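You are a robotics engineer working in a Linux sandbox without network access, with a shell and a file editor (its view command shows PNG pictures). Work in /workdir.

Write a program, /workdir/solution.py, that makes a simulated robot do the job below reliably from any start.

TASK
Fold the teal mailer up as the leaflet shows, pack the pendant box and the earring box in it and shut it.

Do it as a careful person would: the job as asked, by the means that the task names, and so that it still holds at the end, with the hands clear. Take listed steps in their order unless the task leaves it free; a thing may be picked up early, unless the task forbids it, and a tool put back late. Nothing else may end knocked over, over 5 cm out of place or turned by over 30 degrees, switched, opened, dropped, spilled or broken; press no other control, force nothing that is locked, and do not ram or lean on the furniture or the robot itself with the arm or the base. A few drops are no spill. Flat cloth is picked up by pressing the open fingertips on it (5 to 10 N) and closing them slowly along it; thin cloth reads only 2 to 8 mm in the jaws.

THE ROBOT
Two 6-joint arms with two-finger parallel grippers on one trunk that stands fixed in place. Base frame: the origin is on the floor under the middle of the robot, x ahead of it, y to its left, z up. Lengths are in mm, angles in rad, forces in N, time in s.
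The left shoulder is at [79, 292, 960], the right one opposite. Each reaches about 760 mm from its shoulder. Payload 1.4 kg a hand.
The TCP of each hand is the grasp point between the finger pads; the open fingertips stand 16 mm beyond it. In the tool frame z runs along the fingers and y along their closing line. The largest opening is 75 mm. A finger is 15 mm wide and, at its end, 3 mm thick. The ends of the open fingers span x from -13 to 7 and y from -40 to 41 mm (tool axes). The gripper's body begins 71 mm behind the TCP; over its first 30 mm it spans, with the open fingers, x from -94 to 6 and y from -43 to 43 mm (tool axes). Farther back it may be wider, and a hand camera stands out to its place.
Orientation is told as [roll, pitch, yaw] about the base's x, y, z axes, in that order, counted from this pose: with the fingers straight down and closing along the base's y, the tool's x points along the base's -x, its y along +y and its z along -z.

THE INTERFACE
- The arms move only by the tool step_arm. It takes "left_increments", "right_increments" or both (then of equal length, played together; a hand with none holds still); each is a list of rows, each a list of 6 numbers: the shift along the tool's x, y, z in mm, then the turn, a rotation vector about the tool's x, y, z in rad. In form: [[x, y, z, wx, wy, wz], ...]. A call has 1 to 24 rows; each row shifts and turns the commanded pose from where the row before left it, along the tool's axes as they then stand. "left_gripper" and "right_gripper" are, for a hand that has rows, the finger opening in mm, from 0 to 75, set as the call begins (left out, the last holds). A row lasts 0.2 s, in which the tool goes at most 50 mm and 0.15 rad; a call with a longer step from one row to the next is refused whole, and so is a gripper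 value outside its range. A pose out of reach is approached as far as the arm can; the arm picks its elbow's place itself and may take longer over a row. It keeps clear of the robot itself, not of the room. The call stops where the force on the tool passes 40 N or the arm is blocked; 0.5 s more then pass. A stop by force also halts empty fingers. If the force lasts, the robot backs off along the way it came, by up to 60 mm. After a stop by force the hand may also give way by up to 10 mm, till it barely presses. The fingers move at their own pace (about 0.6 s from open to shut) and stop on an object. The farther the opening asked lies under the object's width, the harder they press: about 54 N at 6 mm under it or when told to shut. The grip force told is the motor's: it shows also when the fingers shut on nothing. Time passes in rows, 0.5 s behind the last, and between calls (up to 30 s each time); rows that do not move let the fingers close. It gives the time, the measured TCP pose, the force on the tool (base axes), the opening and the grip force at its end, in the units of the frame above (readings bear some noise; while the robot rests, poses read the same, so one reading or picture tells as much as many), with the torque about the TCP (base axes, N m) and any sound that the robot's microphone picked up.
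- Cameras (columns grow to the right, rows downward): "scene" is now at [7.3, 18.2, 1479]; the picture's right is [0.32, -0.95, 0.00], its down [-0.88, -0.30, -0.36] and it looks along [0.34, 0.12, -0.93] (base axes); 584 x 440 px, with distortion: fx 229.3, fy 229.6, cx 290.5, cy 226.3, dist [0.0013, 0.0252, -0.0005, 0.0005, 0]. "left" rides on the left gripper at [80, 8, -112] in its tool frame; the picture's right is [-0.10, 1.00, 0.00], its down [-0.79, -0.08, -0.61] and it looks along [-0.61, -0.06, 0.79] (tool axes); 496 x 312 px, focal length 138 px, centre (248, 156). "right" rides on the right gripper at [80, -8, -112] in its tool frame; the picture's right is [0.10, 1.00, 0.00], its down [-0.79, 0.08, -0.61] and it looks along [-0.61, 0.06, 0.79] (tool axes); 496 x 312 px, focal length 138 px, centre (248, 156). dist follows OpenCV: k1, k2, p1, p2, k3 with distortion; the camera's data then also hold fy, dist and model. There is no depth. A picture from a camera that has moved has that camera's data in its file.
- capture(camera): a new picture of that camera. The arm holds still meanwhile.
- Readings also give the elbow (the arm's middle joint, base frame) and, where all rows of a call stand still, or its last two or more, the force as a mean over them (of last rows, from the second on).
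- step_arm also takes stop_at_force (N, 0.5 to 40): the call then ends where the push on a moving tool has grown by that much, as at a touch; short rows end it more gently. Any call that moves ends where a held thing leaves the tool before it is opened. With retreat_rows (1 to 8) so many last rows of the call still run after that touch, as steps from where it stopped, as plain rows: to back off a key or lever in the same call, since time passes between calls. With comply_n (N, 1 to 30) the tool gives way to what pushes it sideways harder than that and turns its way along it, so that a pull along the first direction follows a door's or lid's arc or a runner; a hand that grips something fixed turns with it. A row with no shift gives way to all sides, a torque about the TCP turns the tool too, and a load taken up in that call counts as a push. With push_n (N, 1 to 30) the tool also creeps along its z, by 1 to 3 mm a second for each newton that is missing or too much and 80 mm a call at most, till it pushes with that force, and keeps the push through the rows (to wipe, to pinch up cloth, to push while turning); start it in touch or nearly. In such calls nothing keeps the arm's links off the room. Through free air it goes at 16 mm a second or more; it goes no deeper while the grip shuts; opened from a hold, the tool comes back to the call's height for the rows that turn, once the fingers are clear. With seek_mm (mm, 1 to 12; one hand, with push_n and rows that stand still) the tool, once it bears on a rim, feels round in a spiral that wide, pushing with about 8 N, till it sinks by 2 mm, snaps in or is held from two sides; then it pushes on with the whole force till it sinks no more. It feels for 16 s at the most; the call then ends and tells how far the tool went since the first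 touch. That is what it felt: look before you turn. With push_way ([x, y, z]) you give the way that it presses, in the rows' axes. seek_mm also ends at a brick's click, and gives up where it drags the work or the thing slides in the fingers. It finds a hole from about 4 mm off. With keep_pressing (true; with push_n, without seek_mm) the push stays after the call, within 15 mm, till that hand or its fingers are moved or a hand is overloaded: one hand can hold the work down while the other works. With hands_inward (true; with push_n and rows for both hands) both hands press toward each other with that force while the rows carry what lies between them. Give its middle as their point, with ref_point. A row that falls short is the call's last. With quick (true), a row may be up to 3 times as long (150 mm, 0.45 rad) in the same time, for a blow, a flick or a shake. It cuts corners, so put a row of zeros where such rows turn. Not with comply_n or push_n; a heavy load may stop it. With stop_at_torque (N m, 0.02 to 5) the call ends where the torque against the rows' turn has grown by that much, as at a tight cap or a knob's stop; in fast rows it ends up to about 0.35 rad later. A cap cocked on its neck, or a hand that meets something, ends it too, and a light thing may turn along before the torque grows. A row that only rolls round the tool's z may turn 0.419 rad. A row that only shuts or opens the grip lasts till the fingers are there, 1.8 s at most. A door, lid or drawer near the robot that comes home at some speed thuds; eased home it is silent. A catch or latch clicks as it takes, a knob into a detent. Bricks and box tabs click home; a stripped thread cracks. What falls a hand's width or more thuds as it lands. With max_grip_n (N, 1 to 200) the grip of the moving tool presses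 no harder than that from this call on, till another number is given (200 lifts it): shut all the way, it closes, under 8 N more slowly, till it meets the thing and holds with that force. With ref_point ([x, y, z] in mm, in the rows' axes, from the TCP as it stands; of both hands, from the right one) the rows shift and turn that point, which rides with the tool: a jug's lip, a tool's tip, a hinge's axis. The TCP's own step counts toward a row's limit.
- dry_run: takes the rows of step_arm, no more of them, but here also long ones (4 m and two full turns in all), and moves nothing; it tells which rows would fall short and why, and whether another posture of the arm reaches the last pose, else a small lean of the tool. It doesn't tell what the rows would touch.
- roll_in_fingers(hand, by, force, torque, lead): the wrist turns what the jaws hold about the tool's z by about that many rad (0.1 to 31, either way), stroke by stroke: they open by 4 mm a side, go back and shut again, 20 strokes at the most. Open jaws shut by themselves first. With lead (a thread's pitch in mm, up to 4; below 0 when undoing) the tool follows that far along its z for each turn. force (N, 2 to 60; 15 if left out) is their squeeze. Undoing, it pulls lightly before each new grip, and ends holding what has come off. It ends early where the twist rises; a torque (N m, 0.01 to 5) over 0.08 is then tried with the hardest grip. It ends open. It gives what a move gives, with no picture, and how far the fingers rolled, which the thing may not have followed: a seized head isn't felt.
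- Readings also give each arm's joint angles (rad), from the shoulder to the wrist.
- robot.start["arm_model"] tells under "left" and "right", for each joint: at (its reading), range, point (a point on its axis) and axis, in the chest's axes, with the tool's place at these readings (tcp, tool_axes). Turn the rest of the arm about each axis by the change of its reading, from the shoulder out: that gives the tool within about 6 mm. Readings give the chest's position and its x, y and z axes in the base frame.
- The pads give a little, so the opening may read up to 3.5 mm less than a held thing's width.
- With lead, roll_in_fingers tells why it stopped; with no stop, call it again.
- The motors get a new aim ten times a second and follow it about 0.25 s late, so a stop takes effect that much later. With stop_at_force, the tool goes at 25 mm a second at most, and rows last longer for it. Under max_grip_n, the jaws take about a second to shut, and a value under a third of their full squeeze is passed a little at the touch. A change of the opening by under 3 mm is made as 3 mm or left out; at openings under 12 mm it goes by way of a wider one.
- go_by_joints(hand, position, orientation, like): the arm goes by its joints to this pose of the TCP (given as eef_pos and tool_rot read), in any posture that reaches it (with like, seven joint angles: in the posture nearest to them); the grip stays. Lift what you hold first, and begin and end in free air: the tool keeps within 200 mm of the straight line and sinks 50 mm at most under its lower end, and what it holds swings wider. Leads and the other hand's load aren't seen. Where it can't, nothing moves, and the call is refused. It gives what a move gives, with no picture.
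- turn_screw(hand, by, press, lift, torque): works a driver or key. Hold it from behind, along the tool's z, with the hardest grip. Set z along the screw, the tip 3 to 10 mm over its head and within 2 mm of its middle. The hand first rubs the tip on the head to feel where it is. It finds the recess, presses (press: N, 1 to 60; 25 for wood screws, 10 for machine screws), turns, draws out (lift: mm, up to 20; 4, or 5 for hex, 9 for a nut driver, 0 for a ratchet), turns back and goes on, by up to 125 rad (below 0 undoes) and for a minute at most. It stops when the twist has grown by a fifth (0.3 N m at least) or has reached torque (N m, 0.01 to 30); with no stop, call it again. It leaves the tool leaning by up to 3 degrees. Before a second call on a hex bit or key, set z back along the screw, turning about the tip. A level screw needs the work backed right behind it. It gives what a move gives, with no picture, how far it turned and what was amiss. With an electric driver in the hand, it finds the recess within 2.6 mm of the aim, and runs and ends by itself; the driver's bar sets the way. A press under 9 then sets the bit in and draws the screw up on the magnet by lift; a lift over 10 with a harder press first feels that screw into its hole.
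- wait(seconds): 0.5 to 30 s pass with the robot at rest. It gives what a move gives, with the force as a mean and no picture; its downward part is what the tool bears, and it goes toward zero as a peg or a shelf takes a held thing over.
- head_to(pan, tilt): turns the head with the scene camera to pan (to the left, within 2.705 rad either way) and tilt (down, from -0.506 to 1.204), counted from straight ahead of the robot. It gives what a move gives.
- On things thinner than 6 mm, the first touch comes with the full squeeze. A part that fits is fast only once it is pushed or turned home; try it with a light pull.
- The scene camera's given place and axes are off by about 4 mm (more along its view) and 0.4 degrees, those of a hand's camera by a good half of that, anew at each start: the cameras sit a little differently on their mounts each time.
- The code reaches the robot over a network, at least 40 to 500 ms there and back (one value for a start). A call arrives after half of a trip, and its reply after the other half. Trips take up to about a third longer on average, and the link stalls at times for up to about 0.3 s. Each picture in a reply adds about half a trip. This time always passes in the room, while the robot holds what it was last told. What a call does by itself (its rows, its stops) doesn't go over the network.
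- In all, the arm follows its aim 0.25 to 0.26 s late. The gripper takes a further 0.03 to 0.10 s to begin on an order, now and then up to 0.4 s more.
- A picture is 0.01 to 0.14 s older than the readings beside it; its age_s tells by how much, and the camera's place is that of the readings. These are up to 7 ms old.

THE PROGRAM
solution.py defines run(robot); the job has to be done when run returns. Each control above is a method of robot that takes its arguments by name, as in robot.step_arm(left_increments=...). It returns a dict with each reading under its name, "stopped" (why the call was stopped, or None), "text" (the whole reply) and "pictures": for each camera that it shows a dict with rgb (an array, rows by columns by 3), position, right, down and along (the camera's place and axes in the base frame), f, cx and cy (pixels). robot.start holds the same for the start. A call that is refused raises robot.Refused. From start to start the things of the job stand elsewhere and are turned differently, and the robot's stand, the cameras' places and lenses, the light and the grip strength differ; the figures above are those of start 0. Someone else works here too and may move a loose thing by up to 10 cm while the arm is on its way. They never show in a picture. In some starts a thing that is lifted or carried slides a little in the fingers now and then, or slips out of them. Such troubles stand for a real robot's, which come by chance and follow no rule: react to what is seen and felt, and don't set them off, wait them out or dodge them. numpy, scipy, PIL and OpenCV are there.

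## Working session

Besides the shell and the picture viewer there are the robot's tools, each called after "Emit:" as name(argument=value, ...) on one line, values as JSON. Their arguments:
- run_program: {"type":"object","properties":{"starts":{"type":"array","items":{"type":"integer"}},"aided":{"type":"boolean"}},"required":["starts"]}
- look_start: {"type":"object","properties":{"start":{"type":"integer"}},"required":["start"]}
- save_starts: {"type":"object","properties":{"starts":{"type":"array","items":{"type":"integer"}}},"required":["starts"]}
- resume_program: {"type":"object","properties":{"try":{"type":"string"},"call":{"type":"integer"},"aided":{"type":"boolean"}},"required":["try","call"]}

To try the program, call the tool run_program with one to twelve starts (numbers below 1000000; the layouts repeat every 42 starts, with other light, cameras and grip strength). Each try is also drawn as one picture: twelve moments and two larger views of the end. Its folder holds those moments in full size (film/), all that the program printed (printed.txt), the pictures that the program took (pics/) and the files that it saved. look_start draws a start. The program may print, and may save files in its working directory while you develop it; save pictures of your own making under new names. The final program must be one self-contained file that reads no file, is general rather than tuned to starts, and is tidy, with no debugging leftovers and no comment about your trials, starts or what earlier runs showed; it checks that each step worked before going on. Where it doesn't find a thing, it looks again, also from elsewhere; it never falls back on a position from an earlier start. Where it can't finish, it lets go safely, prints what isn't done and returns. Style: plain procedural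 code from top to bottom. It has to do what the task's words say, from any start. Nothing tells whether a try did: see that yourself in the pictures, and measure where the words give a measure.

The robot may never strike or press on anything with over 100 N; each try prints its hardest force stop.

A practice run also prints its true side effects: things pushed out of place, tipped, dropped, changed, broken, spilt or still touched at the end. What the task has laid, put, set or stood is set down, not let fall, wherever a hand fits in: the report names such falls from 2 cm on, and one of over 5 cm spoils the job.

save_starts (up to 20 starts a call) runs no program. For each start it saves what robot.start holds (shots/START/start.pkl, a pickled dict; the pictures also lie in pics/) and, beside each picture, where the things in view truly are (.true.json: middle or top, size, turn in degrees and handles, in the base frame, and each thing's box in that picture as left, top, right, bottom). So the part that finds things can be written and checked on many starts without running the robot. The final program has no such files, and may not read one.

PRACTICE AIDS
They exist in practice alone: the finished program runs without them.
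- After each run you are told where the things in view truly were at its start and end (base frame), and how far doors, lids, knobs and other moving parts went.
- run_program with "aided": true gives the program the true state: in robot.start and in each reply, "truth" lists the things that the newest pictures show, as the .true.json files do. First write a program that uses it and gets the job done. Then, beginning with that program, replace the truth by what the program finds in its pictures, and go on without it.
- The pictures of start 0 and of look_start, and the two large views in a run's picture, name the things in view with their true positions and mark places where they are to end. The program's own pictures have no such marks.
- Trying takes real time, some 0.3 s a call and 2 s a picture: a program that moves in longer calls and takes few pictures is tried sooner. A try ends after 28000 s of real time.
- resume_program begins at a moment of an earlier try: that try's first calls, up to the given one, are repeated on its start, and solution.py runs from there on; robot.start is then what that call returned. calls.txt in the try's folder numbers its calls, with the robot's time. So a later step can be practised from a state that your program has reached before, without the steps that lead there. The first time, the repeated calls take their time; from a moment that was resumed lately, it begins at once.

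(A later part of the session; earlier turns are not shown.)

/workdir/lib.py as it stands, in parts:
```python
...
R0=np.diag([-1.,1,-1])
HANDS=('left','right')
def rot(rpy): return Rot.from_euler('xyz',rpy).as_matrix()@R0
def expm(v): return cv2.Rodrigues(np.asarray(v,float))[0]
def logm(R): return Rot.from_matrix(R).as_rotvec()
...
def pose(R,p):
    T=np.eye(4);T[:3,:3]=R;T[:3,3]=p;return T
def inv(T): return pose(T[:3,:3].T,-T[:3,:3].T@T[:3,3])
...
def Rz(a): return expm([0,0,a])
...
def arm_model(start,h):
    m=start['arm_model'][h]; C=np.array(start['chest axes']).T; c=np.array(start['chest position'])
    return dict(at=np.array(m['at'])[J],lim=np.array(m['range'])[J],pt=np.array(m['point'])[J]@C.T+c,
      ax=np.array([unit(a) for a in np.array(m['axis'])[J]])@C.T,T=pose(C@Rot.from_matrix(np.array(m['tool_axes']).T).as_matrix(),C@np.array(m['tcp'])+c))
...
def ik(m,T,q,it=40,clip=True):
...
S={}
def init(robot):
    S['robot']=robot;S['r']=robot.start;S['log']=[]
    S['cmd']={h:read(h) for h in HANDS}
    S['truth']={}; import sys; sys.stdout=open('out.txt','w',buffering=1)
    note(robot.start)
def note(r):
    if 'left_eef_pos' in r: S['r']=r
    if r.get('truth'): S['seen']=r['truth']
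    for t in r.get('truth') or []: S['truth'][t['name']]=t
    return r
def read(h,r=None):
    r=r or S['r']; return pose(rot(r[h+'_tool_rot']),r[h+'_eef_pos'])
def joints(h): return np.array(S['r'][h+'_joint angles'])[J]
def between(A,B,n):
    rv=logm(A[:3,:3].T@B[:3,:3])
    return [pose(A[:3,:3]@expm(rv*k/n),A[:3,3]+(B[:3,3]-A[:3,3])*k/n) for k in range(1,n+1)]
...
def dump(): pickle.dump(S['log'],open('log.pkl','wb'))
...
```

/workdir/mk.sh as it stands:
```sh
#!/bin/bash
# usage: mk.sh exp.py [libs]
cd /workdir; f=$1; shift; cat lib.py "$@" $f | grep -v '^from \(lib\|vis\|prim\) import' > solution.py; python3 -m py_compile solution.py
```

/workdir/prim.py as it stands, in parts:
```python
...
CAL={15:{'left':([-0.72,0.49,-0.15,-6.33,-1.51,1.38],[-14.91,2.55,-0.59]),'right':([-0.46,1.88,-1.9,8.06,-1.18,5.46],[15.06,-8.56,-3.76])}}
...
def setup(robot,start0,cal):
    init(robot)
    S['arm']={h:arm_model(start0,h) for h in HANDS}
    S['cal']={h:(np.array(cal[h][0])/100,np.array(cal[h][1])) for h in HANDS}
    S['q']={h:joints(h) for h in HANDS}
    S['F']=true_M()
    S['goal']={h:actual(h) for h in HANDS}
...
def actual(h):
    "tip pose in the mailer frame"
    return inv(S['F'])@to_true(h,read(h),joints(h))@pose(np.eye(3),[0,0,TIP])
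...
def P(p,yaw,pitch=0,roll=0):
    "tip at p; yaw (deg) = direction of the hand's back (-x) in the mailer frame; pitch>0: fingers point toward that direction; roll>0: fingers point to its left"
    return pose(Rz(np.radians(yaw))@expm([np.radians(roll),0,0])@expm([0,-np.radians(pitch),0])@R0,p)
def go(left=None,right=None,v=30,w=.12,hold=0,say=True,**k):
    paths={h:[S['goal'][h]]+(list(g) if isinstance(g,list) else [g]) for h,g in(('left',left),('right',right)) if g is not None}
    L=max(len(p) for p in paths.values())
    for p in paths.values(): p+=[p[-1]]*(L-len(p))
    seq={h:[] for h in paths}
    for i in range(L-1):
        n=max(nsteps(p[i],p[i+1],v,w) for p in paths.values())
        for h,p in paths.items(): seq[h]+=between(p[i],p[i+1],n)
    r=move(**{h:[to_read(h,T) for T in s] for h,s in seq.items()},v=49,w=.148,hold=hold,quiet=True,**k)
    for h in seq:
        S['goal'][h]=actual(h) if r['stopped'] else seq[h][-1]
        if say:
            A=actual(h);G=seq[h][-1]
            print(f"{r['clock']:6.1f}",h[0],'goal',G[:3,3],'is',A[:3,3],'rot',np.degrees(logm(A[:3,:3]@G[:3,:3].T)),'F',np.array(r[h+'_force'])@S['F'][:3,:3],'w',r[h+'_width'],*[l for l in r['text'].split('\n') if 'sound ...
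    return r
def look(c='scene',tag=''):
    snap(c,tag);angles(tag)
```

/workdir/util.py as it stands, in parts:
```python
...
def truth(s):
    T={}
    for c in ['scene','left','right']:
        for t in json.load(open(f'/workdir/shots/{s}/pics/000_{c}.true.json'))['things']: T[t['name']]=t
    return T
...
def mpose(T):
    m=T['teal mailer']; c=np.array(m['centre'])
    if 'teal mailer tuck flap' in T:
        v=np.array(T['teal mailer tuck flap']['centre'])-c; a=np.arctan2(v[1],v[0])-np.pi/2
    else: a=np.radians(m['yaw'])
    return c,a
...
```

```bash
cd /workdir; cat $(ls -d runs/* | tail -1)/out.txt
```

```text
   3.8 l goal [-150.  -60.  100.] is [-151.7  -60.8  101.4] rot [-0.3 -0.  -0.7] F [-0.8 -2.   1. ] w 0.0
   3.8 r goal [120.   0. 100.] is [115.3   7.8 100. ] rot [ 2.2  1.1 -0.6] F [ 0.8 -2.1  0.7] w 60.0
   5.4 l goal [-240.  -30.   20.] is [-242.2  -33.1   21.5] rot [-0.9  0.3 -0.8] F [-0.9 -0.6  0.9] w 0.0
   5.4 r goal [60.  0. 20.] is [59.8 -0.  22. ] rot [0.3 0.4 0.7] F [ 1.4 -4.1  1.4] w 60.0
   6.5 r goal [60.  0. -4.] is [61.3 -4.1  3.2] rot [-0.7 -0.2  0.4] F [-2.2  3.2 10.5] w 59.8
   7.5 l goal [-240.  -30.   -3.] is [-241.8  -30.9   -1.1] rot [-0.2  0.1 -0.4] F [-0.6  0.4  2.3] w 0.0
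   8.5 l goal [-232.  -30.   -2.] is [-234.7  -30.4   -1.3] rot [-0.   0.2 -0.5] F [-2.  -1.6  1.7] w 0.0
   9.4 l goal [-228.  -30.   -2.] is [-231.3  -30.3   -1.2] rot [ 0.1  0.4 -0.6] F [-2.3 -1.9  1. ] w 0.0
  10.4 l goal [-224.  -30.   -2.] is [-227.   -30.1   -1.1] rot [-0.   0.3 -0.5] F [-1.7 -0.4  1.4] w 0.0
  11.4 l goal [-220.  -30.   -2.] is [-226.3  -30.2   -1. ] rot [-0.1  1.1 -0.9] F [-2.8 -2.   1.6] w 0.0
  12.4 l goal [-216.  -30.   -2.] is [-225.9  -30.2   -1. ] rot [ 0.   2.  -1.1] F [-3.9 -1.1  2.4] w 0.0
ANG touch ([446.0, 45.0, 741.0], -75.0, 0) {}
  13.4 l goal [-217.  -30.    2.] is [-225.8  -30.     0.1] rot [-0.   2.1 -1. ] F [-3.9  0.6 -2.5] w 0.0
ANG  ([446.0, 45.0, 741.0], -75.0, 0) {}
  14.5 l goal [-216.7  -30.     6. ] is [-225.6  -30.     4.5] rot [ 0.1  2.  -1. ] F [-3.4  2.1 -2. ] w 0.0
ANG  ([446.0, 45.0, 741.0], -75.0, 0) {'liw': 0.9, 'low': 1.2, 'lwt': 1.0}
  15.6 l goal [-216.2  -30.    10. ] is [-225.4  -30.1    8. ] rot [ 0.   2.  -0.9] F [-3.1  1.  -1.1] w 0.0
ANG  ([446.0, 45.0, 741.0], -75.0, 0) {'liw': 1.8, 'low': 1.9, 'lwt': 2.0}
  16.7 l goal [-215.1  -30.    15. ] is [-224.5  -30.2   13.5] rot [-0.   2.2 -1. ] F [-3.6  1.5 -1.7] w 0.0
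ANG  ([446.0, 45.0, 741.0], -75.0, 0) {'liw': 3.1, 'low': 2.9, 'lwt': 3.4}
  17.8 l goal [-213.7  -30.    20. ] is [-223.6  -30.    17.8] rot [-0.   2.2 -1. ] F [-3.   0.3 -1.7] w 0.0
ANG  ([446.0, 45.0, 741.0], -75.0, 0) {'liw': 3.8, 'low': 4.1, 'lwt': 4.2}
  18.9 l goal [-209.5  -30.    30. ] is [-221.1  -30.1   28.5] rot [-0.1  2.6 -1.2] F [-3.5  1.3 -1.1] w 0.0
ANG  ([446.0, 45.0, 741.0], -75.0, 0) {'liw': 6.7, 'low': 5.8, 'lwt': 7.2}
ANG  ([446.0, 45.0, 741.0], -75.0, 0) {'liw': 6.7, 'low': 5.8, 'lwt': 7.2}
  20.1 l goal [-240.  -30.   40.] is [-240.1  -29.4   38.4] rot [0.1 0.6 0.7] F [ 1.8  1.8 -0.7] w 0.0
ANG  ([446.0, 45.0, 741.0], -75.0, 0) {}
STOPPED None ['left hand out of reach, approached as far as the arm can: row 8 (row 8: the arm would meet the other arm; short by 7.0 mm and 0.052 rad)']
  22.4 l goal [ -50. -130.   30.] is [-137.7  -82.1   35.9] rot [ 0.1 -0.4 42.6] F [-0.9 -1.   0.6] w 0.0
STOPPED None ['left hand out of reach, approached as far as the arm can: row 1 (row 1: the arm would meet the other arm; short by 16.0 mm and 0.122 rad)']
  23.2 l goal [ -50. -126.   -3.] is [-137.9  -82.    35.7] rot [ 0.1 -0.3 42.3] F [-0.1 -1.5  1.8] w 0.0
STOPPED None ['left hand out of reach, approached as far as the arm can: row 1 (row 1: the arm would meet the other arm; short by 20.0 mm and 0.14 rad)']
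  23.9 l goal [ -50. -120.   -2.] is [-137.9  -82.    35.7] rot [ 0.1 -0.3 42.3] F [-0.4 -1.1  1.7] w 0.0
STOPPED None ['left hand out of reach, approached as far as the arm can: row 1 (row 1: the arm would meet the other arm; short by 20.0 mm and 0.14 rad)']
  24.8 l goal [ -50. -116.   -2.] is [-137.9  -82.    35.6] rot [ 0.1 -0.3 42.3] F [-0.9 -0.2 -0.1] w 0.0
STOPPED None ['left hand out of reach, approached as far as the arm can: row 1 (row 1: the arm would meet the other arm; short by 19.0 mm and 0.14 rad)']
  25.6 l goal [ -50. -112.   -2.] is [-137.9  -82.    35.6] rot [ 0.1 -0.3 42.3] F [-0.3 -1.   0.7] w 0.0
STOPPED None ['left hand out of reach, approached as far as the arm can: row 1 (row 1: the arm would meet the other arm; short by 19.0 mm and 0.14 rad)']
  26.4 l goal [ -50. -108.   -2.] is [-137.9  -82.    35.6] rot [ 0.1 -0.3 42.3] F [-1.3 -0.2  0. ] w 0.0
ANG touch ([446.0, 45.0, 741.0], -75.0, 0) {}
STOPPED None ['left hand out of reach, approached as far as the arm can: row 1 (row 1: the arm would meet the other arm; short by 19.0 mm and 0.14 rad)']
  27.3 l goal [ -50. -108.    2.] is [-137.9  -82.    35.6] rot [ 0.1 -0.3 42.2] F [-1.3 -0.9  1.7] w 0.0
ANG  ([446.0, 45.0, 741.0], -75.0, 0) {}
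STOPPED None ['left hand out of reach, approached as far as the arm can: row 1 (row 1: the arm would meet the other arm; short by 19.0 mm and 0.14 rad)']
  28.1 l goal [ -50.  -107.7    6. ] is [-137.9  -82.    35.6] rot [ 0.1 -0.3 42.2] F [-1.1 -0.7  1. ] w 0.0
ANG  ([446.0, 45.0, 741.0], -75.0, 0) {}
STOPPED None ['left hand out of reach, approached as far as the arm can: row 1 (row 1: the arm would meet the other arm; short by 19.0 mm and 0.14 rad)']
  29.0 l goal [ -50.  -107.2   10. ] is [-137.9  -82.    35.6] rot [ 0.1 -0.3 42.2] F [-0.7 -1.2  1. ] w 0.0
ANG  ([446.0, 45.0, 741.0], -75.0, 0) {}
STOPPED None ['left hand out of reach, approached as far as the arm can: row 1 (row 1: the arm would meet the other arm; short by 18.0 mm and 0.14 rad)']
  29.9 l goal [ -50.  -106.1   15. ] is [-137.9  -82.    35.6] rot [ 0.1 -0.3 42.2] F [-1.2 -1.   1.5] w 0.0
ANG  ([446.0, 45.0, 741.0], -75.0, 0) {}
STOPPED None ['left hand out of reach, approached as far as the arm can: row 1 (row 1: the arm would meet the other arm; short by 18.0 mm and 0.14 rad)']
  30.8 l goal [ -50.  -104.7   20. ] is [-137.9  -82.    35.5] rot [ 0.  -0.3 42.2] F [-0.4 -0.8  1. ] w 0.0
ANG  ([446.0, 45.0, 741.0], -75.0, 0) {}
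STOPPED None ['left hand out of reach, approached as far as the arm can: row 1 (row 1: the arm would meet the other arm; short by 18.0 mm and 0.14 rad)']
  31.7 l goal [ -50.  -100.5   30. ] is [-137.9  -82.    35.5] rot [ 0.  -0.3 42.2] F [-0.5 -1.5  1. ] w 0.0
ANG  ([446.0, 45.0, 741.0], -75.0, 0) {}
STOPPED None ['left hand out of reach, approached as far as the arm can: row 1 (row 1: the arm would meet the other arm; short by 17.0 mm and 0.14 rad)']
  32.5 l goal [-50.  -94.7  40. ] is [-137.9  -82.    35.5] rot [ 0.  -0.3 42.2] F [-0.8 -0.3  0.4] w 0.0
ANG  ([446.0, 45.0, 741.0], -75.0, 0) {}
ANG  ([446.0, 45.0, 741.0], -75.0, 0) {}
STOPPED None ['left hand out of reach, approached as far as the arm can: row 1 (row 1: the arm would meet the other arm; short by 18.0 mm and 0.14 rad)']
  33.5 l goal [ -50. -130.   45.] is [-137.9  -82.    35.5] rot [ 0.  -0.3 42.2] F [-0.9 -1.  -0.1] w 0.0
ANG  ([446.0, 45.0, 741.0], -75.0, 0) {}
```

```bash
cd /workdir
python3 - <<'E'
s=open('prim.py').read()
s=s.replace("def go(","""def L(p,yaw,toward=0,lean=0):
    "tip at p; the wrist leans by lean (deg) toward the direction toward"
    a=np.radians(toward)
    return pose(expm(np.radians(lean)*np.array([-np.sin(a),np.cos(a),0]))@Rz(np.radians(yaw))@R0,p)
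def go(""")
s=s.replace("    for h in seq:\n        S['goal']","    if 'out of reach' in r['text']: dump();raise Exception('short')\n    for h in seq:\n        S['goal']")
open('prim.py','w').write(s)
E
cat > e2.py <<'E'
from prim import *
def run(robot):
    setup(robot,robot.start,CAL[15])
    go(left=P([-150,-100,100],40),right=L([140,0,100],150,0,25),left_gripper=0,right_gripper=60)
    go(left=L([-50,-135,30],0,180,20),right=L([130,0,20],170,0,25))
    go(right=L([130,0,-4],170,0,25),hold=2)
    go(left=L([-50,-126,-2],0,180,20),hold=1)
    go(left=L([-50,-107,-1],0,180,20),hold=1,v=8)
    look('left','touch')
    def arc(a,r=56): a=np.radians(a);return L([-50,-51.5-r*np.cos(a),1+r*np.sin(a)],0,180,20)
    go(left=[arc(a) for a in (5,10,15,20)],hold=1);look('left')
    go(left=[arc(a) for a in (25,30,35,40,45)],hold=1);look('left');look()
    go(left=L([-50,-125,45],0,180,20));look('left')
    for y in (-85,-70,-57,-45,-35,-25,-15):
        go(left=[L([-50,-125,8],0,180,20),L([-50,-100,8],0,180,20),L([-50,-90,25],0,180,20),L([-50,y,30 if y<-20 else 25],0,180,20)],hold=1,v=15);look('left','in')
        go(left=L([-50,-120,30],0,180,20),hold=1);look('left','out')
    note(robot.wait(seconds=10));look('left')
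    note(robot.wait(seconds=30));look()
    dump()
E
./mk.sh e2.py prim.py
```

```text
(no output)
```

Emit:
run_program(starts=[15], aided=true)

```text
start 15: the program ran to its end; ended at 86 s after 45 calls; force stops 0; side effects: parcel right side is still touched; picture: runs/010_start15/film.png
truly, at the start (base frame, mm): teal mailer middle [446.0, 45.0, 741.0], turned -75.0 degrees; pendant box middle [646.0, -106.0, 762.0], turned -159.0 degrees; teal mailer inside top [450.0, 46.0, 743.0], turned -75.0 degrees; earring box middle [674.0, -192.0, 761.0], turned -159.0 degrees; teal mailer left inner wall middle [398.0, 233.0, 741.0], turned to -0.0 degrees (shut 90.0, open 0.0); mailer leaflet middle [601.0, 436.0, 873.0], turned -47.0 degrees; teal mailer left wall top middle [406.0, 200.0, 741.0], turned to -0.0 degrees (shut 90.0, open 0.0); teal mailer left outer wall middle [415.0, 166.0, 741.0], turned to -0.0 degrees (shut 90.0, open 0.0); teal mailer left front ear middle [339.0, 133.0, 741.0], turned to -0.0 degrees (shut 90.0, open 0.0); teal mailer left back ear middle [497.0, 175.0, 741.0], turned to 0.0 degrees (shut 90.0, open 0.0)
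truly, at the end (base frame, mm): teal mailer middle [447.0, 46.0, 742.0], turned -75.0 degrees; pendant box middle [646.0, -106.0, 762.0], turned -159.0 degrees; teal mailer inside top [451.0, 47.0, 743.0], turned -75.0 degrees; earring box middle [674.0, -192.0, 761.0], turned -159.0 degrees; teal mailer right outer wall middle [478.0, -75.0, 741.0], turned to -0.1 degrees (shut 90.0, open 0.0); teal mailer right wall top middle [487.0, -109.0, 741.0], turned to 0.7 degrees (shut 90.0, open 0.0); teal mailer right inner wall middle [496.0, -142.0, 742.0], turned to -0.0 degrees (shut 90.0, open 0.0); teal mailer front wall middle [367.0, 25.0, 742.0], turned to -0.0 degrees (shut 90.0, open 0.0); teal mailer left front ear middle [339.0, 134.0, 742.0], turned to -0.0 degrees (shut 90.0, open 0.0); teal mailer right front ear middle [396.0, -84.0, 742.0], turned to -0.0 degrees (shut 90.0, open 0.0); teal mailer right back ear middle [554.0, -43.0, 742.0], turned to 0.0 degrees (shut 90.0, open 0.0); teal mailer left outer wall middle [415.0, 166.0, 742.0], turned to -0.0 degrees (shut 90.0, open 0.0); teal mailer back wall middle [527.0, 67.0, 741.0], turned to 0.0 degrees (shut 90.0, open 0.0); teal mailer left wall top middle [406.0, 200.0, 742.0], turned to -0.0 degrees (shut 90.0, open 0.0); teal mailer right lid wing middle [632.0, -14.0, 741.0], turned to 0.0 degrees (shut 90.0, open 0.0); teal mailer left inner wall middle [397.0, 233.0, 742.0], turned to -0.0 degrees (shut 90.0, open 0.0)
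truly, parts that move: teal mailer left inner wall turns from 90 (shut) to 0 (open) degrees: -0 at the start, -0 to -0 on the way, -0 at the end; teal mailer left wall top turns from 90 (shut) to 0 (open) degrees: -0 at the start, -0 to -0 on the way, -0 at the end; teal mailer left outer wall turns from 90 (shut) to 0 (open) degrees: -0 at the start, -0 to -0 on the way, -0 at the end; teal mailer left front ear turns from 90 (shut) to 0 (open) degrees: -0 at the start, -0 to -0 on the way, -0 at the end; teal mailer left back ear turns from 90 (shut) to 0 (open) degrees: 0 at the start, 0 to 0 on the way, -0 at the end; teal mailer right wall top turns from 90 (shut) to 0 (open) degrees: -0 at the start, -0 to 0.7 on the way, 0.7 at the end; teal mailer right outer wall turns from 90 (shut) to 0 (open) degrees: -0 at the start, -0.1 to -0 on the way, -0.1 at the end; teal mailer right inner wall turns from 90 (shut) to 0 (open) degrees: -0 at the start, -0 to -0 on the way, -0 at the end
```

```bash
cd /workdir; cat $(ls -d runs/* | tail -1)/out.txt
```

```text
   3.8 l goal [-150. -100.  100.] is [-151.6 -101.9  100.8] rot [-0.3  0.1 -0.3] F [-1.  -1.4  0.9] w 0.0
   3.8 r goal [140.   0. 100.] is [141.2   3.4 101.2] rot [ 0.7 -0.6 -1. ] F [ 0.4 -2.9  0.9] w 60.0
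   6.0 l goal [ -50. -135.   30.] is [ -52.8 -134.6   30.6] rot [0.  0.5 0.8] F [-2.2 -1.5  0.8] w 0.0
   6.0 r goal [130.   0.  20.] is [130.8  -1.6  22.2] rot [-0.6 -0.4 -0.6] F [-0.1  0.1  1.6] w 60.0
   7.2 r goal [130.   0.  -4.] is [130.8  -3.2   4.5] rot [-0.9 -0.2 -0.6] F [ 1.2 -0.9 15.5] w 59.7
   8.4 l goal [ -50. -126.   -2.] is [ -56.4 -129.6    1.7] rot [-0.6  1.4  0.6] F [-3.6 -1.8 21. ] w 0.0
   9.8 l goal [ -50. -107.   -1.] is [ -56.8 -127.     1.7] rot [-5.   1.2  1.4] F [-2.8 -6.2 13.2] w 0.0
ANG touch ([446.0, 45.0, 742.0], -75.0, 0) {'rwt': 0.7}
  11.5 l goal [ -50.  -104.1   20.2] is [ -49.1 -105.    19.1] rot [-0.3 -0.3  0.3] F [ 0.6  1.4 -1.3] w 0.0
ANG  ([446.0, 45.0, 742.0], -75.0, 0) {'rwt': 0.7}
  13.4 l goal [-50.  -91.1  40.6] is [-49.7 -90.9  39.1] rot [ 0.1 -0.1  0.3] F [ 0.1  0.3 -1.7] w 0.0
ANG  ([446.0, 45.0, 742.0], -75.0, 0) {'rwt': 0.7}
ANG  ([446.0, 45.0, 742.0], -75.0, 0) {'rwt': 0.7}
  14.6 l goal [ -50. -125.   45.] is [ -51.8 -126.5   43.4] rot [-0.7  0.4 -0.9] F [ 1.8  1.4 -1.1] w 0.0
ANG  ([446.0, 45.0, 742.0], -75.0, 0) {'rwt': 0.7}
  17.1 l goal [-50. -85.  30.] is [-50.7 -84.4  29. ] rot [0.4 0.3 0.4] F [-0.8 -0.3 -0.8] w 0.0
ANG in ([446.0, 45.0, 742.0], -75.0, 0) {'rwt': 0.7}
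  18.3 l goal [ -50. -120.   30.] is [ -51.6 -121.4   29.3] rot [-0.5  0.1 -0.5] F [ 1.   1.  -1.4] w 0.0
ANG out ([446.0, 45.0, 742.0], -75.0, 0) {'rwt': 0.7}
  20.8 l goal [-50. -70.  30.] is [-49.7 -68.6  31.8] rot [ 0.9 -0.   0.5] F [-1.5 -1.5  1.2] w 0.0
ANG in ([446.0, 45.0, 742.0], -75.0, 0) {'rwt': 0.7}
  22.1 l goal [ -50. -120.   30.] is [ -51.  -120.8   29.9] rot [-0.6  0.2 -0.6] F [ 1.2  1.3 -0.9] w 0.0
ANG out ([446.0, 45.0, 742.0], -75.0, 0) {'rwt': 0.7}
  24.8 l goal [-50. -57.  30.] is [-49.9 -55.2  31. ] rot [ 0.5 -0.1  0.4] F [-2.2 -2.2  0.3] w 0.0
ANG in ([446.0, 45.0, 742.0], -75.0, 0) {'rwt': 0.7}
  26.3 l goal [ -50. -120.   30.] is [ -51.2 -121.4   29.4] rot [-0.6  0.2 -0.5] F [ 1.6  1.7 -0.3] w 0.0
ANG out ([447.0, 45.0, 742.0], -75.0, 0) {'rwt': 0.7}
  29.2 l goal [-50. -45.  30.] is [-49.2 -43.1  31.4] rot [ 0.5 -0.1  0.5] F [-2.7 -2.3  0.7] w 0.0
ANG in ([447.0, 45.0, 742.0], -75.0, 0) {'rwt': 0.7}
  30.7 l goal [ -50. -120.   30.] is [ -51.9 -121.8   29.2] rot [-0.5  0.1 -0.6] F [ 1.9  1.3 -1.9] w 0.0
ANG out ([447.0, 45.0, 742.0], -75.0, 0) {'rwt': 0.7}
  33.7 l goal [-50. -35.  30.] is [-48.9 -33.6  32.2] rot [0.8 0.1 0.2] F [-1.8 -2.3  0.4] w 0.0
ANG in ([447.0, 45.0, 742.0], -75.0, 0) {'rwt': 0.7}
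  35.2 l goal [ -50. -120.   30.] is [ -51.9 -123.    29. ] rot [-0.7  0.4 -0.6] F [ 2.   0.2 -0.4] w 0.0
ANG out ([447.0, 45.0, 742.0], -75.0, 0) {'rwt': 0.7}
  38.3 l goal [-50. -25.  30.] is [-49.5 -23.3  31.6] rot [0.8 0.1 0.4] F [-0.7 -2.5  0.6] w 0.0
ANG in ([447.0, 45.0, 742.0], -75.0, 0) {'rwt': 0.7}
  40.0 l goal [ -50. -120.   30.] is [ -52.3 -121.8   28.5] rot [-0.5  0.4 -0.7] F [1.1 1.8 0. ] w 0.0
ANG out ([447.0, 45.0, 742.0], -75.0, 0) {'rwt': 0.7}
  43.1 l goal [-50. -15.  25.] is [-48.4 -13.2  26.9] rot [0.8 0.  0.6] F [-2.3 -2.6  0.5] w 0.0
ANG in ([447.0, 45.0, 742.0], -75.0, 0) {'rwt': 0.7}
  44.8 l goal [ -50. -120.   30.] is [ -51.7 -121.6   29. ] rot [-0.4  0.4 -0.6] F [ 1.8  1.2 -1.1] w 0.0
ANG out ([447.0, 45.0, 742.0], -75.0, 0) {'rwt': 0.7}
ANG  ([447.0, 45.0, 742.0], -75.0, 0) {'rwt': 0.7}
ANG  ([447.0, 46.0, 742.0], -75.0, 0) {'rwt': 0.7}
```

```bash
cd /workdir; cat >> prim.py <<'E'
def sh(T,d): return pose(T[:3,:3],T[:3,3]+d)
def ground(h,T):
    T=T.copy();T[2,3]=8
    go(**{h:T},say=False)
    while True:
        T=sh(T,[0,0,-4]);go(**{h:T},say=False);z=actual(h)[2,3]
        if z-T[2,3]>4.2: break
    print('ground',h,round(z,1),S['r'][h+'_force'])
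    T[2,3]=z-.5;go(**{h:T},say=False)
    return z
E
cat > e2.py <<'E'
from prim import *
def run(robot):
    setup(robot,robot.start,CAL[15])
    go(left=P([-150,-100,100],40),right=L([140,0,100],150,0,25),left_gripper=0,right_gripper=60)
    go(left=L([-50,-135,30],0,180,20),right=L([130,0,20],170,0,25))
    go(right=L([130,0,-4],170,0,25),hold=2)
    z=ground('left',L([-50,-126,-2],0,180,20))
    go(left=L([-50,-107,z-.5],0,180,20),hold=1,v=8)
    def arc(a,r=56): a=np.radians(a);return L([-50,-51.5-r*np.cos(a),z+r*np.sin(a)],0,180,20)
    go(left=[arc(a) for a in (5,10,15,20)],hold=1);look('left')
    go(left=[arc(a) for a in (25,30,35,40,45)],hold=1);look('left');look()
    go(left=L([-50,-125,45],0,180,20));look('left')
    for y in (-85,-70,-57,-45,-35,-25,-15):
        go(left=[L([-50,-125,8],0,180,20),L([-50,-100,8],0,180,20),L([-50,-90,25],0,180,20),L([-50,y,30 if y<-20 else 25],0,180,20)],hold=1,v=15);look('left','in')
        go(left=L([-50,-120,30],0,180,20),hold=1,say=False);look('left','out')
    note(robot.wait(seconds=10));look('left')
    note(robot.wait(seconds=30));look()
    dump()
E
./mk.sh e2.py prim.py
```

```text
(no output)
```

Emit:
run_program(starts=[15], aided=true)

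```text
start 15: the program ran to its end; ended at 89 s after 48 calls; force stops 0; side effects: parcel right side is still touched; picture: runs/011_start15/film.png
truly, at the start (base frame, mm): teal mailer middle [446.0, 45.0, 741.0], turned -75.0 degrees; pendant box middle [646.0, -106.0, 762.0], turned -159.0 degrees; teal mailer inside top [450.0, 46.0, 743.0], turned -75.0 degrees; earring box middle [674.0, -192.0, 761.0], turned -159.0 degrees; teal mailer left inner wall middle [398.0, 233.0, 741.0], turned to -0.0 degrees (shut 90.0, open 0.0); mailer leaflet middle [601.0, 436.0, 873.0], turned -47.0 degrees; teal mailer left wall top middle [406.0, 200.0, 741.0], turned to -0.0 degrees (shut 90.0, open 0.0); teal mailer left outer wall middle [415.0, 166.0, 741.0], turned to -0.0 degrees (shut 90.0, open 0.0); teal mailer left front ear middle [339.0, 133.0, 741.0], turned to -0.0 degrees (shut 90.0, open 0.0); teal mailer left back ear middle [497.0, 175.0, 741.0], turned to 0.0 degrees (shut 90.0, open 0.0)
truly, at the end (base frame, mm): teal mailer middle [447.0, 46.0, 742.0], turned -76.0 degrees; pendant box middle [646.0, -106.0, 762.0], turned -159.0 degrees; teal mailer inside top [451.0, 47.0, 743.0], turned -76.0 degrees; earring box middle [674.0, -192.0, 761.0], turned -159.0 degrees; teal mailer right outer wall middle [479.0, -75.0, 741.0], turned to -0.1 degrees (shut 90.0, open 0.0); teal mailer right wall top middle [487.0, -109.0, 741.0], turned to 0.7 degrees (shut 90.0, open 0.0); teal mailer right inner wall middle [496.0, -142.0, 742.0], turned to -0.0 degrees (shut 90.0, open 0.0); teal mailer front wall middle [367.0, 25.0, 742.0], turned to 1.1 degrees (shut 90.0, open 0.0); teal mailer left front ear middle [340.0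, 135.0, 742.0], turned to -0.0 degrees (shut 90.0, open 0.0); teal mailer right front ear middle [397.0, -83.0, 742.0], turned to 0.4 degrees (shut 90.0, open 0.0); teal mailer right back ear middle [555.0, -43.0, 742.0], turned to 0.6 degrees (shut 90.0, open 0.0); teal mailer left outer wall middle [416.0, 167.0, 742.0], turned to -0.0 degrees (shut 90.0, open 0.0); teal mailer back wall middle [528.0, 67.0, 741.0], turned to 0.0 degrees (shut 90.0, open 0.0); teal mailer left wall top middle [408.0, 201.0, 742.0], turned to -0.0 degrees (shut 90.0, open 0.0); teal mailer right lid wing middle [633.0, -15.0, 742.0], turned to 0.5 degrees (shut 90.0, open 0.0); teal mailer left inner wall middle [399.0, 234.0, 742.0], turned to -0.0 degrees (shut 90.0, open 0.0)
truly, parts that move: teal mailer left inner wall turns from 90 (shut) to 0 (open) degrees: -0 at the start, -0 to -0 on the way, -0 at the end; teal mailer left wall top turns from 90 (shut) to 0 (open) degrees: -0 at the start, -0 to -0 on the way, -0 at the end; teal mailer left outer wall turns from 90 (shut) to 0 (open) degrees: -0 at the start, -0 to -0 on the way, -0 at the end; teal mailer left front ear turns from 90 (shut) to 0 (open) degrees: -0 at the start, -0 to -0 on the way, -0 at the end; teal mailer left back ear turns from 90 (shut) to 0 (open) degrees: 0 at the start, 0 to 0 on the way, -0 at the end; teal mailer right wall top turns from 90 (shut) to 0 (open) degrees: -0 at the start, -0 to 0.7 on the way, 0.7 at the end; teal mailer right outer wall turns from 90 (shut) to 0 (open) degrees: -0 at the start, -0.1 to -0 on the way, -0.1 at the end; teal mailer right inner wall turns from 90 (shut) to 0 (open) degrees: -0 at the start, -0 to -0 on the way, -0 at the end
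```

```bash
cd /workdir; cat $(ls -d runs/* | tail -1)/out.txt
```

```text
   3.8 l goal [-150. -100.  100.] is [-151.6 -101.9  100.8] rot [-0.3  0.1 -0.3] F [-1.  -1.4  0.9] w 0.0
   3.8 r goal [140.   0. 100.] is [141.2   3.4 101.2] rot [ 0.7 -0.6 -1. ] F [ 0.4 -2.9  0.9] w 60.0
   6.0 l goal [ -50. -135.   30.] is [ -52.8 -134.6   30.6] rot [0.  0.5 0.8] F [-2.2 -1.5  0.8] w 0.0
   6.0 r goal [130.   0.  20.] is [130.8  -1.6  22.2] rot [-0.6 -0.4 -0.6] F [-0.1  0.1  1.6] w 60.0
   7.1 r goal [130.   0.  -4.] is [130.8  -3.2   4.5] rot [-1.  -0.1 -0.5] F [ 1.2 -0.9 15.5] w 59.7
ground left 1.3 [-4.2, 3.8, 21.1]
  12.3 l goal [ -50.  -107.     0.8] is [ -52.6 -120.8    2.4] rot [-3.5  0.4  0.8] F [-1.5 -5.5  5.3] w 0.0
  13.9 l goal [ -50.  -104.1   20.5] is [ -49.2 -105.6   18.5] rot [-0.3 -0.3  0.3] F [-0.1 -0.3 -2.6] w 0.0
ANG  ([447.0, 46.0, 742.0], -76.0, 0) {'fw': 1.2, 'rbe': 0.6, 'rlw': 0.5, 'rwt': 0.7}
  15.8 l goal [-50.  -91.1  40.9] is [-49.4 -91.   39.3] rot [ 0.1 -0.1  0.3] F [-0.2 -0.8 -2.2] w 0.0
ANG  ([447.0, 46.0, 742.0], -76.0, 0) {'fw': 1.2, 'rbe': 0.6, 'rlw': 0.5, 'rwt': 0.7}
ANG  ([447.0, 46.0, 742.0], -76.0, 0) {'fw': 1.2, 'rbe': 0.6, 'rlw': 0.5, 'rwt': 0.7}
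  17.0 l goal [ -50. -125.   45.] is [ -51.4 -125.7   43.8] rot [-0.6  0.2 -0.7] F [1.8 1.  0.2] w 0.0
ANG  ([447.0, 46.0, 742.0], -76.0, 0) {'fw': 1.2, 'rbe': 0.6, 'rlw': 0.5, 'rwt': 0.7}
  19.5 l goal [-50. -85.  30.] is [-49.7 -84.4  28.3] rot [0.5 0.2 0.5] F [ 0.4  0.2 -1. ] w 0.0
ANG in ([447.0, 46.0, 742.0], -76.0, 0) {'fw': 1.2, 'rbe': 0.6, 'rlw': 0.5, 'rwt': 0.7}
ANG out ([447.0, 46.0, 742.0], -76.0, 0) {'fw': 1.2, 'rbe': 0.6, 'rlw': 0.5, 'rwt': 0.7}
  23.2 l goal [-50. -70.  30.] is [-49.7 -67.2  31. ] rot [ 0.7 -0.1  0.3] F [-1.  -1.5  0. ] w 0.0
ANG in ([447.0, 46.0, 742.0], -76.0, 0) {'fw': 1.2, 'rbe': 0.6, 'rwt': 0.7}
ANG out ([447.0, 46.0, 742.0], -76.0, 0) {'fw': 1.2, 'rbe': 0.6, 'rlw': 0.5, 'rwt': 0.7}
  27.4 l goal [-50. -57.  30.] is [-49.1 -55.9  31.2] rot [ 0.8 -0.1  0.8] F [-1.1 -2.5  0.2] w 0.0
ANG in ([447.0, 46.0, 742.0], -76.0, 0) {'fw': 1.2, 'rbe': 0.6, 'rwt': 0.7}
ANG out ([447.0, 46.0, 742.0], -76.0, 0) {'fw': 1.2, 'rbe': 0.6, 'rlw': 0.5, 'rwt': 0.7}
  31.8 l goal [-50. -45.  30.] is [-49.6 -43.   31.5] rot [0.6 0.  0.6] F [-1.5 -1.8  0.4] w 0.0
ANG in ([447.0, 46.0, 742.0], -76.0, 0) {'fw': 1.2, 'rbe': 0.6, 'rwt': 0.7}
ANG out ([447.0, 46.0, 742.0], -76.0, 0) {'fw': 1.2, 'rbe': 0.6, 'rlw': 0.5, 'rwt': 0.7}
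  36.1 l goal [-50. -35.  30.] is [-48.9 -33.   31.8] rot [ 0.5 -0.1  0.5] F [-1.8 -2.7  0.3] w 0.0
ANG in ([447.0, 46.0, 742.0], -76.0, 0) {'fw': 1.2, 'rbe': 0.6, 'rwt': 0.7}
ANG out ([447.0, 46.0, 742.0], -76.0, 0) {'fw': 1.2, 'rbe': 0.6, 'rlw': 0.5, 'rwt': 0.7}
  40.7 l goal [-50. -25.  30.] is [-49.2 -23.1  31.1] rot [0.9 0.1 0.6] F [-1.9 -1.9  0.5] w 0.0
ANG in ([447.0, 46.0, 742.0], -76.0, 0) {'fw': 1.2, 'rbe': 0.6, 'rwt': 0.7}
ANG out ([447.0, 46.0, 742.0], -76.0, 0) {'fw': 1.2, 'rbe': 0.6, 'rlw': 0.5, 'rwt': 0.7}
  45.5 l goal [-50. -15.  25.] is [-49.4 -13.1  27.1] rot [ 0.6 -0.   0.6] F [-1.6 -2.8  1.1] w 0.0
ANG in ([447.0, 46.0, 742.0], -76.0, 0) {'fw': 1.2, 'rbe': 0.6, 'rwt': 0.7}
ANG out ([447.0, 46.0, 742.0], -76.0, 0) {'fw': 1.1, 'rbe': 0.6, 'rlw': 0.5, 'rwt': 0.7}
ANG  ([447.0, 46.0, 742.0], -76.0, 0) {'fw': 1.1, 'rbe': 0.6, 'rlw': 0.5, 'rwt': 0.7}
ANG  ([447.0, 46.0, 742.0], -76.0, 0) {'fw': 1.1, 'rbe': 0.6, 'rlw': 0.5, 'rwt': 0.7}
```

```bash
cd /workdir; cat > e2.py <<'E'
from prim import *
def run(robot):
    setup(robot,robot.start,CAL[15])
    go(left=P([-150,-100,100],40),right=L([140,0,100],150,0,25),left_gripper=0,right_gripper=60,say=False)
    go(left=L([-50,-135,30],0,180,20),right=L([130,0,20],170,0,25),say=False)
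    go(right=L([130,0,-3],170,0,25),hold=2)
    z=ground('left',L([-50,-120,-2],0,180,20))
    for dz in (-.5,.5,1.5,2.5,3.5):
        go(left=L([-50,-107,z+dz],0,180,20),hold=1,v=8)
    def arc(a,r=56): a=np.radians(a);return L([-50,-51.5-r*np.cos(a),z+r*np.sin(a)],0,180,20)
    go(left=[arc(a) for a in (5,7,10,15,20)],hold=1);look('left')
    go(left=[arc(a) for a in (25,30,35,40,45)],hold=1);look('left');look()
    go(left=L([-50,-125,45],0,180,20));look('left')
    if S['truth']['teal mailer front wall']['now']<3: return
    for y in (-85,-70,-57,-45,-35,-25,-15):
        go(left=[L([-50,-125,8],0,180,20),L([-50,-100,8],0,180,20),L([-50,-90,25],0,180,20),L([-50,y,30 if y<-20 else 25],0,180,20)],hold=1,v=15);look('left','in')
        go(left=L([-50,-120,30],0,180,20),hold=1,say=False);look('left','out')
    note(robot.wait(seconds=10));look('left')
    note(robot.wait(seconds=30));look()
    dump()
E
./mk.sh e2.py prim.py
```

```text
(no output)
```

Emit:
run_program(starts=[15], aided=true)

```text
start 15: the program ran to its end; ended at 21 s after 20 calls; force stops 0; side effects: parcel right side is still touched; picture: runs/012_start15/film.png
truly, at the start (base frame, mm): teal mailer middle [446.0, 45.0, 741.0], turned -75.0 degrees; pendant box middle [646.0, -106.0, 762.0], turned -159.0 degrees; teal mailer inside top [450.0, 46.0, 743.0], turned -75.0 degrees; earring box middle [674.0, -192.0, 761.0], turned -159.0 degrees; teal mailer left inner wall middle [398.0, 233.0, 741.0], turned to -0.0 degrees (shut 90.0, open 0.0); mailer leaflet middle [601.0, 436.0, 873.0], turned -47.0 degrees; teal mailer left wall top middle [406.0, 200.0, 741.0], turned to -0.0 degrees (shut 90.0, open 0.0); teal mailer left outer wall middle [415.0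, 166.0, 741.0], turned to -0.0 degrees (shut 90.0, open 0.0); teal mailer left front ear middle [339.0, 133.0, 741.0], turned to -0.0 degrees (shut 90.0, open 0.0); teal mailer left back ear middle [497.0, 175.0, 741.0], turned to 0.0 degrees (shut 90.0, open 0.0)
truly, at the end (base frame, mm): teal mailer middle [448.0, 46.0, 742.0], turned -76.0 degrees; pendant box middle [646.0, -106.0, 762.0], turned -159.0 degrees; teal mailer inside top [452.0, 47.0, 743.0], turned -76.0 degrees; earring box middle [674.0, -192.0, 761.0], turned -159.0 degrees; teal mailer right outer wall middle [478.0, -75.0, 741.0], turned to -0.1 degrees (shut 90.0, open 0.0); teal mailer right wall top middle [487.0, -109.0, 741.0], turned to 0.6 degrees (shut 90.0, open 0.0); teal mailer right inner wall middle [495.0, -142.0, 742.0], turned to -0.0 degrees (shut 90.0, open 0.0); teal mailer right front ear middle [396.0, -83.0, 742.0], turned to 0.3 degrees (shut 90.0, open 0.0); teal mailer right back ear middle [554.0, -43.0, 742.0], turned to 0.5 degrees (shut 90.0, open 0.0); teal mailer front wall middle [367.0, 26.0, 742.0], turned to 1.3 degrees (shut 90.0, open 0.0); teal mailer left front ear middle [341.0, 135.0, 742.0], turned to -0.0 degrees (shut 90.0, open 0.0); teal mailer left outer wall middle [417.0, 167.0, 742.0], turned to -0.0 degrees (shut 90.0, open 0.0); teal mailer back wall middle [528.0, 66.0, 741.0], turned to 0.0 degrees (shut 90.0, open 0.0); teal mailer right lid wing middle [633.0, -16.0, 742.0], turned to 0.5 degrees (shut 90.0, open 0.0); teal mailer left wall top middle [408.0, 201.0, 742.0], turned to 0.0 degrees (shut 90.0, open 0.0); order board middle [660.0, -149.0, 746.0], turned -162.0 degrees
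truly, parts that move: teal mailer left inner wall turns from 90 (shut) to 0 (open) degrees: -0 at the start, -0 to -0 on the way, 0 at the end; teal mailer left wall top turns from 90 (shut) to 0 (open) degrees: -0 at the start, -0 to -0 on the way, 0 at the end; teal mailer left outer wall turns from 90 (shut) to 0 (open) degrees: -0 at the start, -0 to -0 on the way, -0 at the end; teal mailer left front ear turns from 90 (shut) to 0 (open) degrees: -0 at the start, -0 to -0 on the way, -0 at the end; teal mailer left back ear turns from 90 (shut) to 0 (open) degrees: 0 at the start, 0 to 0 on the way, 0 at the end; teal mailer right wall top turns from 90 (shut) to 0 (open) degrees: -0 at the start, -0 to 0.6 on the way, 0.6 at the end; teal mailer right outer wall turns from 90 (shut) to 0 (open) degrees: -0 at the start, -0.1 to -0 on the way, -0.1 at the end; teal mailer right inner wall turns from 90 (shut) to 0 (open) degrees: -0 at the start, -0 to -0 on the way, -0 at the end
```

```bash
cd /workdir; cat $(ls -d runs/* | tail -1)/out.txt
```

```text
   6.9 r goal [130.   0.  -3.] is [131.7  -3.3   4.8] rot [-0.9 -0.4 -0.6] F [ 1.  -2.9 11. ] w 59.8
ground left 1.0 [-4.1, 3.4, 20.4]
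  11.9 l goal [ -50.  -107.     0.5] is [ -53.  -118.4    2.2] rot [-2.7  0.5  0.7] F [-1.5 -4.1  5.9] w 0.0
  12.9 l goal [ -50.  -107.     1.5] is [ -53.  -118.4    2.2] rot [-2.7  0.5  0.7] F [-2.4 -5.1  4.4] w 0.0
  13.9 l goal [ -50.  -107.     2.5] is [ -53.  -118.4    2.4] rot [-2.7  0.5  0.7] F [ 0.7 -3.6  3.3] w 0.0
  14.8 l goal [ -50.  -107.     3.5] is [ -52.8 -117.6    2.9] rot [-2.6  0.4  0.4] F [ 0.1 -2.9  1.3] w 0.0
  15.8 l goal [ -50.  -107.     4.5] is [ -52.8 -113.6    3.2] rot [-1.6  0.5  0.3] F [ 0.  -1.1 -1.2] w 0.0
  17.6 l goal [ -50.  -104.1   20.1] is [ -48.6 -104.4   18.8] rot [-0.2 -0.2  0.3] F [-0.4 -0.7 -1.5] w 0.0
ANG  ([448.0, 46.0, 742.0], -76.0, 0) {'fw': 1.3, 'rbe': 0.5, 'rlw': 0.5, 'rwt': 0.6}
  19.5 l goal [-50.  -91.1  40.6] is [-49.6 -91.   38. ] rot [0.2 0.  0.4] F [ 0.1  0.4 -2.8] w 0.0
ANG  ([448.0, 46.0, 742.0], -76.0, 0) {'fw': 1.3, 'rbe': 0.5, 'rlw': 0.5, 'rwt': 0.6}
ANG  ([448.0, 46.0, 742.0], -76.0, 0) {'fw': 1.3, 'rbe': 0.5, 'rlw': 0.5, 'rwt': 0.6}
  20.7 l goal [ -50. -125.   45.] is [ -51.8 -126.7   43.4] rot [-0.6  0.5 -0.8] F [ 0.5  1.4 -0.5] w 0.0
ANG  ([448.0, 46.0, 742.0], -76.0, 0) {'fw': 1.3, 'rbe': 0.5, 'rlw': 0.5, 'rwt': 0.6}
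```

```bash
cd /workdir
cat > e2.py <<'E'
from prim import *
def run(robot):
    setup(robot,robot.start,CAL[15])
    go(left=P([-150,-120,100],40),right=L([40,40,100],150,30,30),left_gripper=0,right_gripper=0,say=False)
    go(left=L([-50,-135,30],0,180,0),right=L([-30,40,20],110,30,35),say=False)
    go(right=L([-30,40,-3],110,30,35),hold=2)
    z=ground('left',L([-50,-120,-2],0,180,0))
    for dz in (1,2,3,4):
        go(left=L([-50,-106,z+dz],0,180,0),hold=1,v=8)
    def arc(a,r=56): a=np.radians(a);return L([-50,-51.5-r*np.cos(a),z+r*np.sin(a)],0,180,0)
    go(left=[arc(a) for a in (5,7,10,15,20)],hold=1);look('left')
    go(left=[arc(a) for a in (25,30,35,40,45)],hold=1);look('left');look()
    go(left=L([-50,-125,45],0,180,0));look('left')
    if S['truth']['teal mailer front wall']['now']<3: return
    go(left=[L([-50,-125,8],0,180,0),L([-50,-100,8],0,180,0)])
    for y in (-85,-70,-57,-45,-35,-25,-15):
        go(left=[L([-50,-90,25],0,180,0),L([-50,y,30 if y<-20 else 25],0,220,20)],hold=1,v=15);look('left','in')
        go(left=L([-50,-105,15],0,180,0),hold=1,say=False);look('left','out')
    note(robot.wait(seconds=10));look('left')
    note(robot.wait(seconds=30));look()
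    dump()
E
./mk.sh e2.py prim.py
```

```text
(no output)
```

Emit:
run_program(starts=[15], aided=true)

```text
start 15: the program crashed; ended at 0 s after 0 calls; force stops 0; side effects: none; picture: runs/013_start15/film.png
truly, at the start (base frame, mm): teal mailer middle [446.0, 45.0, 741.0], turned -75.0 degrees; pendant box middle [646.0, -106.0, 762.0], turned -159.0 degrees; teal mailer inside top [450.0, 46.0, 743.0], turned -75.0 degrees; earring box middle [674.0, -192.0, 761.0], turned -159.0 degrees; teal mailer left inner wall middle [398.0, 233.0, 741.0], turned to -0.0 degrees (shut 90.0, open 0.0); mailer leaflet middle [601.0, 436.0, 873.0], turned -47.0 degrees; teal mailer left wall top middle [406.0, 200.0, 741.0], turned to -0.0 degrees (shut 90.0, open 0.0); teal mailer left outer wall middle [415.0, 166.0, 741.0], turned to -0.0 degrees (shut 90.0, open 0.0); teal mailer left front ear middle [339.0, 133.0, 741.0], turned to -0.0 degrees (shut 90.0, open 0.0); teal mailer left back ear middle [497.0, 175.0, 741.0], turned to 0.0 degrees (shut 90.0, open 0.0)
truly, at the end (base frame, mm): teal mailer middle [446.0, 45.0, 741.0], turned -75.0 degrees; pendant box middle [646.0, -106.0, 762.0], turned -159.0 degrees; teal mailer inside top [450.0, 46.0, 743.0], turned -75.0 degrees; earring box middle [674.0, -192.0, 761.0], turned -159.0 degrees; teal mailer left inner wall middle [398.0, 233.0, 741.0], turned to -0.0 degrees (shut 90.0, open 0.0); mailer leaflet middle [601.0, 436.0, 873.0], turned -47.0 degrees; teal mailer left wall top middle [406.0, 200.0, 741.0], turned to -0.0 degrees (shut 90.0, open 0.0); teal mailer left outer wall middle [415.0, 166.0, 741.0], turned to -0.0 degrees (shut 90.0, open 0.0);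 teal mailer left front ear middle [339.0, 133.0, 741.0], turned to -0.0 degrees (shut 90.0, open 0.0); teal mailer left back ear middle [497.0, 175.0, 741.0], turned to 0.0 degrees (shut 90.0, open 0.0)
truly, parts that move: teal mailer left inner wall turns from 90 (shut) to 0 (open) degrees: -0 at the start, -0 to -0 on the way, -0 at the end; teal mailer left wall top turns from 90 (shut) to 0 (open) degrees: -0 at the start, -0 to -0 on the way, -0 at the end; teal mailer left outer wall turns from 90 (shut) to 0 (open) degrees: -0 at the start, -0 to -0 on the way, -0 at the end; teal mailer left front ear turns from 90 (shut) to 0 (open) degrees: -0 at the start, -0 to -0 on the way, -0 at the end; teal mailer left back ear turns from 90 (shut) to 0 (open) degrees: 0 at the start, 0 to 0 on the way, 0 at the end
Traceback (most recent call last):
  File "solution.py", line 164, in run
    go(left=P([-150,-120,100],40),right=L([40,40,100],150,30,30),left_gripper=0,right_gripper=0,say=False)
    ~~^^^^^^^^^^^^^^^^^^^^^^^^^^^^^^^^^^^^^^^^^^^^^^^^^^^^^^^^^^^^^^^^^^^^^^^^^^^^^^^^^^^^^^^^^^^^^^^^^^^^
  File "solution.py", line 142, in go
    r=move(**{h:[to_read(h,T) for T in s] for h,s in seq.items()},v=49,w=.148,hold=hold,quiet=True,**k)
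                 ~~~~~~~^^^^^
  File "solution.py", line 124, in to_read
    if e>1 or mg.min()<.02: raise Exception(f'unreachable {h} {T[:3,3]} e={e:.1f} q={np.degrees(q)}')
                            ^^^^^^^^^^^^^^^^^^^^^^^^^^^^^^^^^^^^^^^^^^^^^^^^^^^^^^^^^^^^^^^^^^^^^^^^^
Exception: unreachable right [104.  -16.9 119.8] e=0.2 q=[ 26.6  72.1  16.1  93.8  65.  -40.4]
```

```bash
cd /workdir; cat $(ls -d runs/* | tail -1)/out.txt
```

```text
(no output)
```

```bash
cd /workdir; cat > e3.py <<'E'
from lib import *
def run(robot):
    init(robot);rng=np.random.default_rng(1);out=[]
    m={h:arm_model(robot.start,h) for h in HANDS}
    t0=time.time()
    def rows(seq):
        return [[float(x) for x in np.r_[D[:3,3],logm(D[:3,:3])]] for D in (inv(a)@b for a,b in zip(seq,seq[1:]))]
    while len(out)<700 and time.time()-t0<500:
        solo=len(out)%5==0
        c=rng.uniform([330,-80,760],[480,120,850]);seq={};Q={};ok=True
        d=Rz(rng.uniform(-1.2,1.2))@[0,1,rng.uniform(-.2,.2)]
        for h,s in (('left',1),('right',-1)):
            if solo and (h=='left')!=(len(out)%10==0): continue
            a=rng.uniform(0,6.28);lean=rng.uniform(0,.7) if rng.random()<.7 else rng.uniform(0,1.4)
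            R=expm(lean*np.array([np.cos(a),np.sin(a),0]))@rot([0,0,-s*.6+rng.uniform(-2,2)])
            p=c+rng.normal(0,15,3)
            A,B=pose(R,p+s*d*170),pose(R,p-s*d*10)
            if solo: y=rng.uniform(-100,250)*s;A,B=pose(R,[420,y,c[2]]),pose(R,[150,y,c[2]])
            seq[h]=[read(h)]+between(read(h),A,4)+between(A,B,20)
            q=joints(h);Q[h]=[]
            for T in seq[h][1:]:
                q,e=ik(m[h],T,q);Q[h].append(q)
                if e>1 and not(solo and len(Q[h])>12): ok=False;break
            if not ok: break
        if not ok: continue
        try: r=robot.dry_run(**{h+'_increments':rows(s) for h,s in seq.items()})
        except robot.Refused as e: print(e);continue
        out.append((Q,r['text']))
        if len(out)<12: print(r['text'][:400])
    print(len(out),time.time()-t0)
    pickle.dump(out,open('dry.pkl','wb'))
E
./mk.sh e3.py
python3 - <<'E'
from util import *
for s in range(42):
    T=truth(s);c,a=mpose(T)
    l=T.get('mailer leaflet')
    if l: print(s,c[:2],round(np.degrees(a)),l['centre'],l['size'],l['yaw'])
E
```

```text
8 [271. 140.] -34 [518.0, 498.0, 873.0] [420.0, 193.0, 265.0] -45.0
15 [446.  45.] -75 [601.0, 436.0, 873.0] [420.0, 193.0, 265.0] -47.0
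17 [416.  91.] -37 [631.0, 390.0, 873.0] [420.0, 193.0, 265.0] -40.0
```

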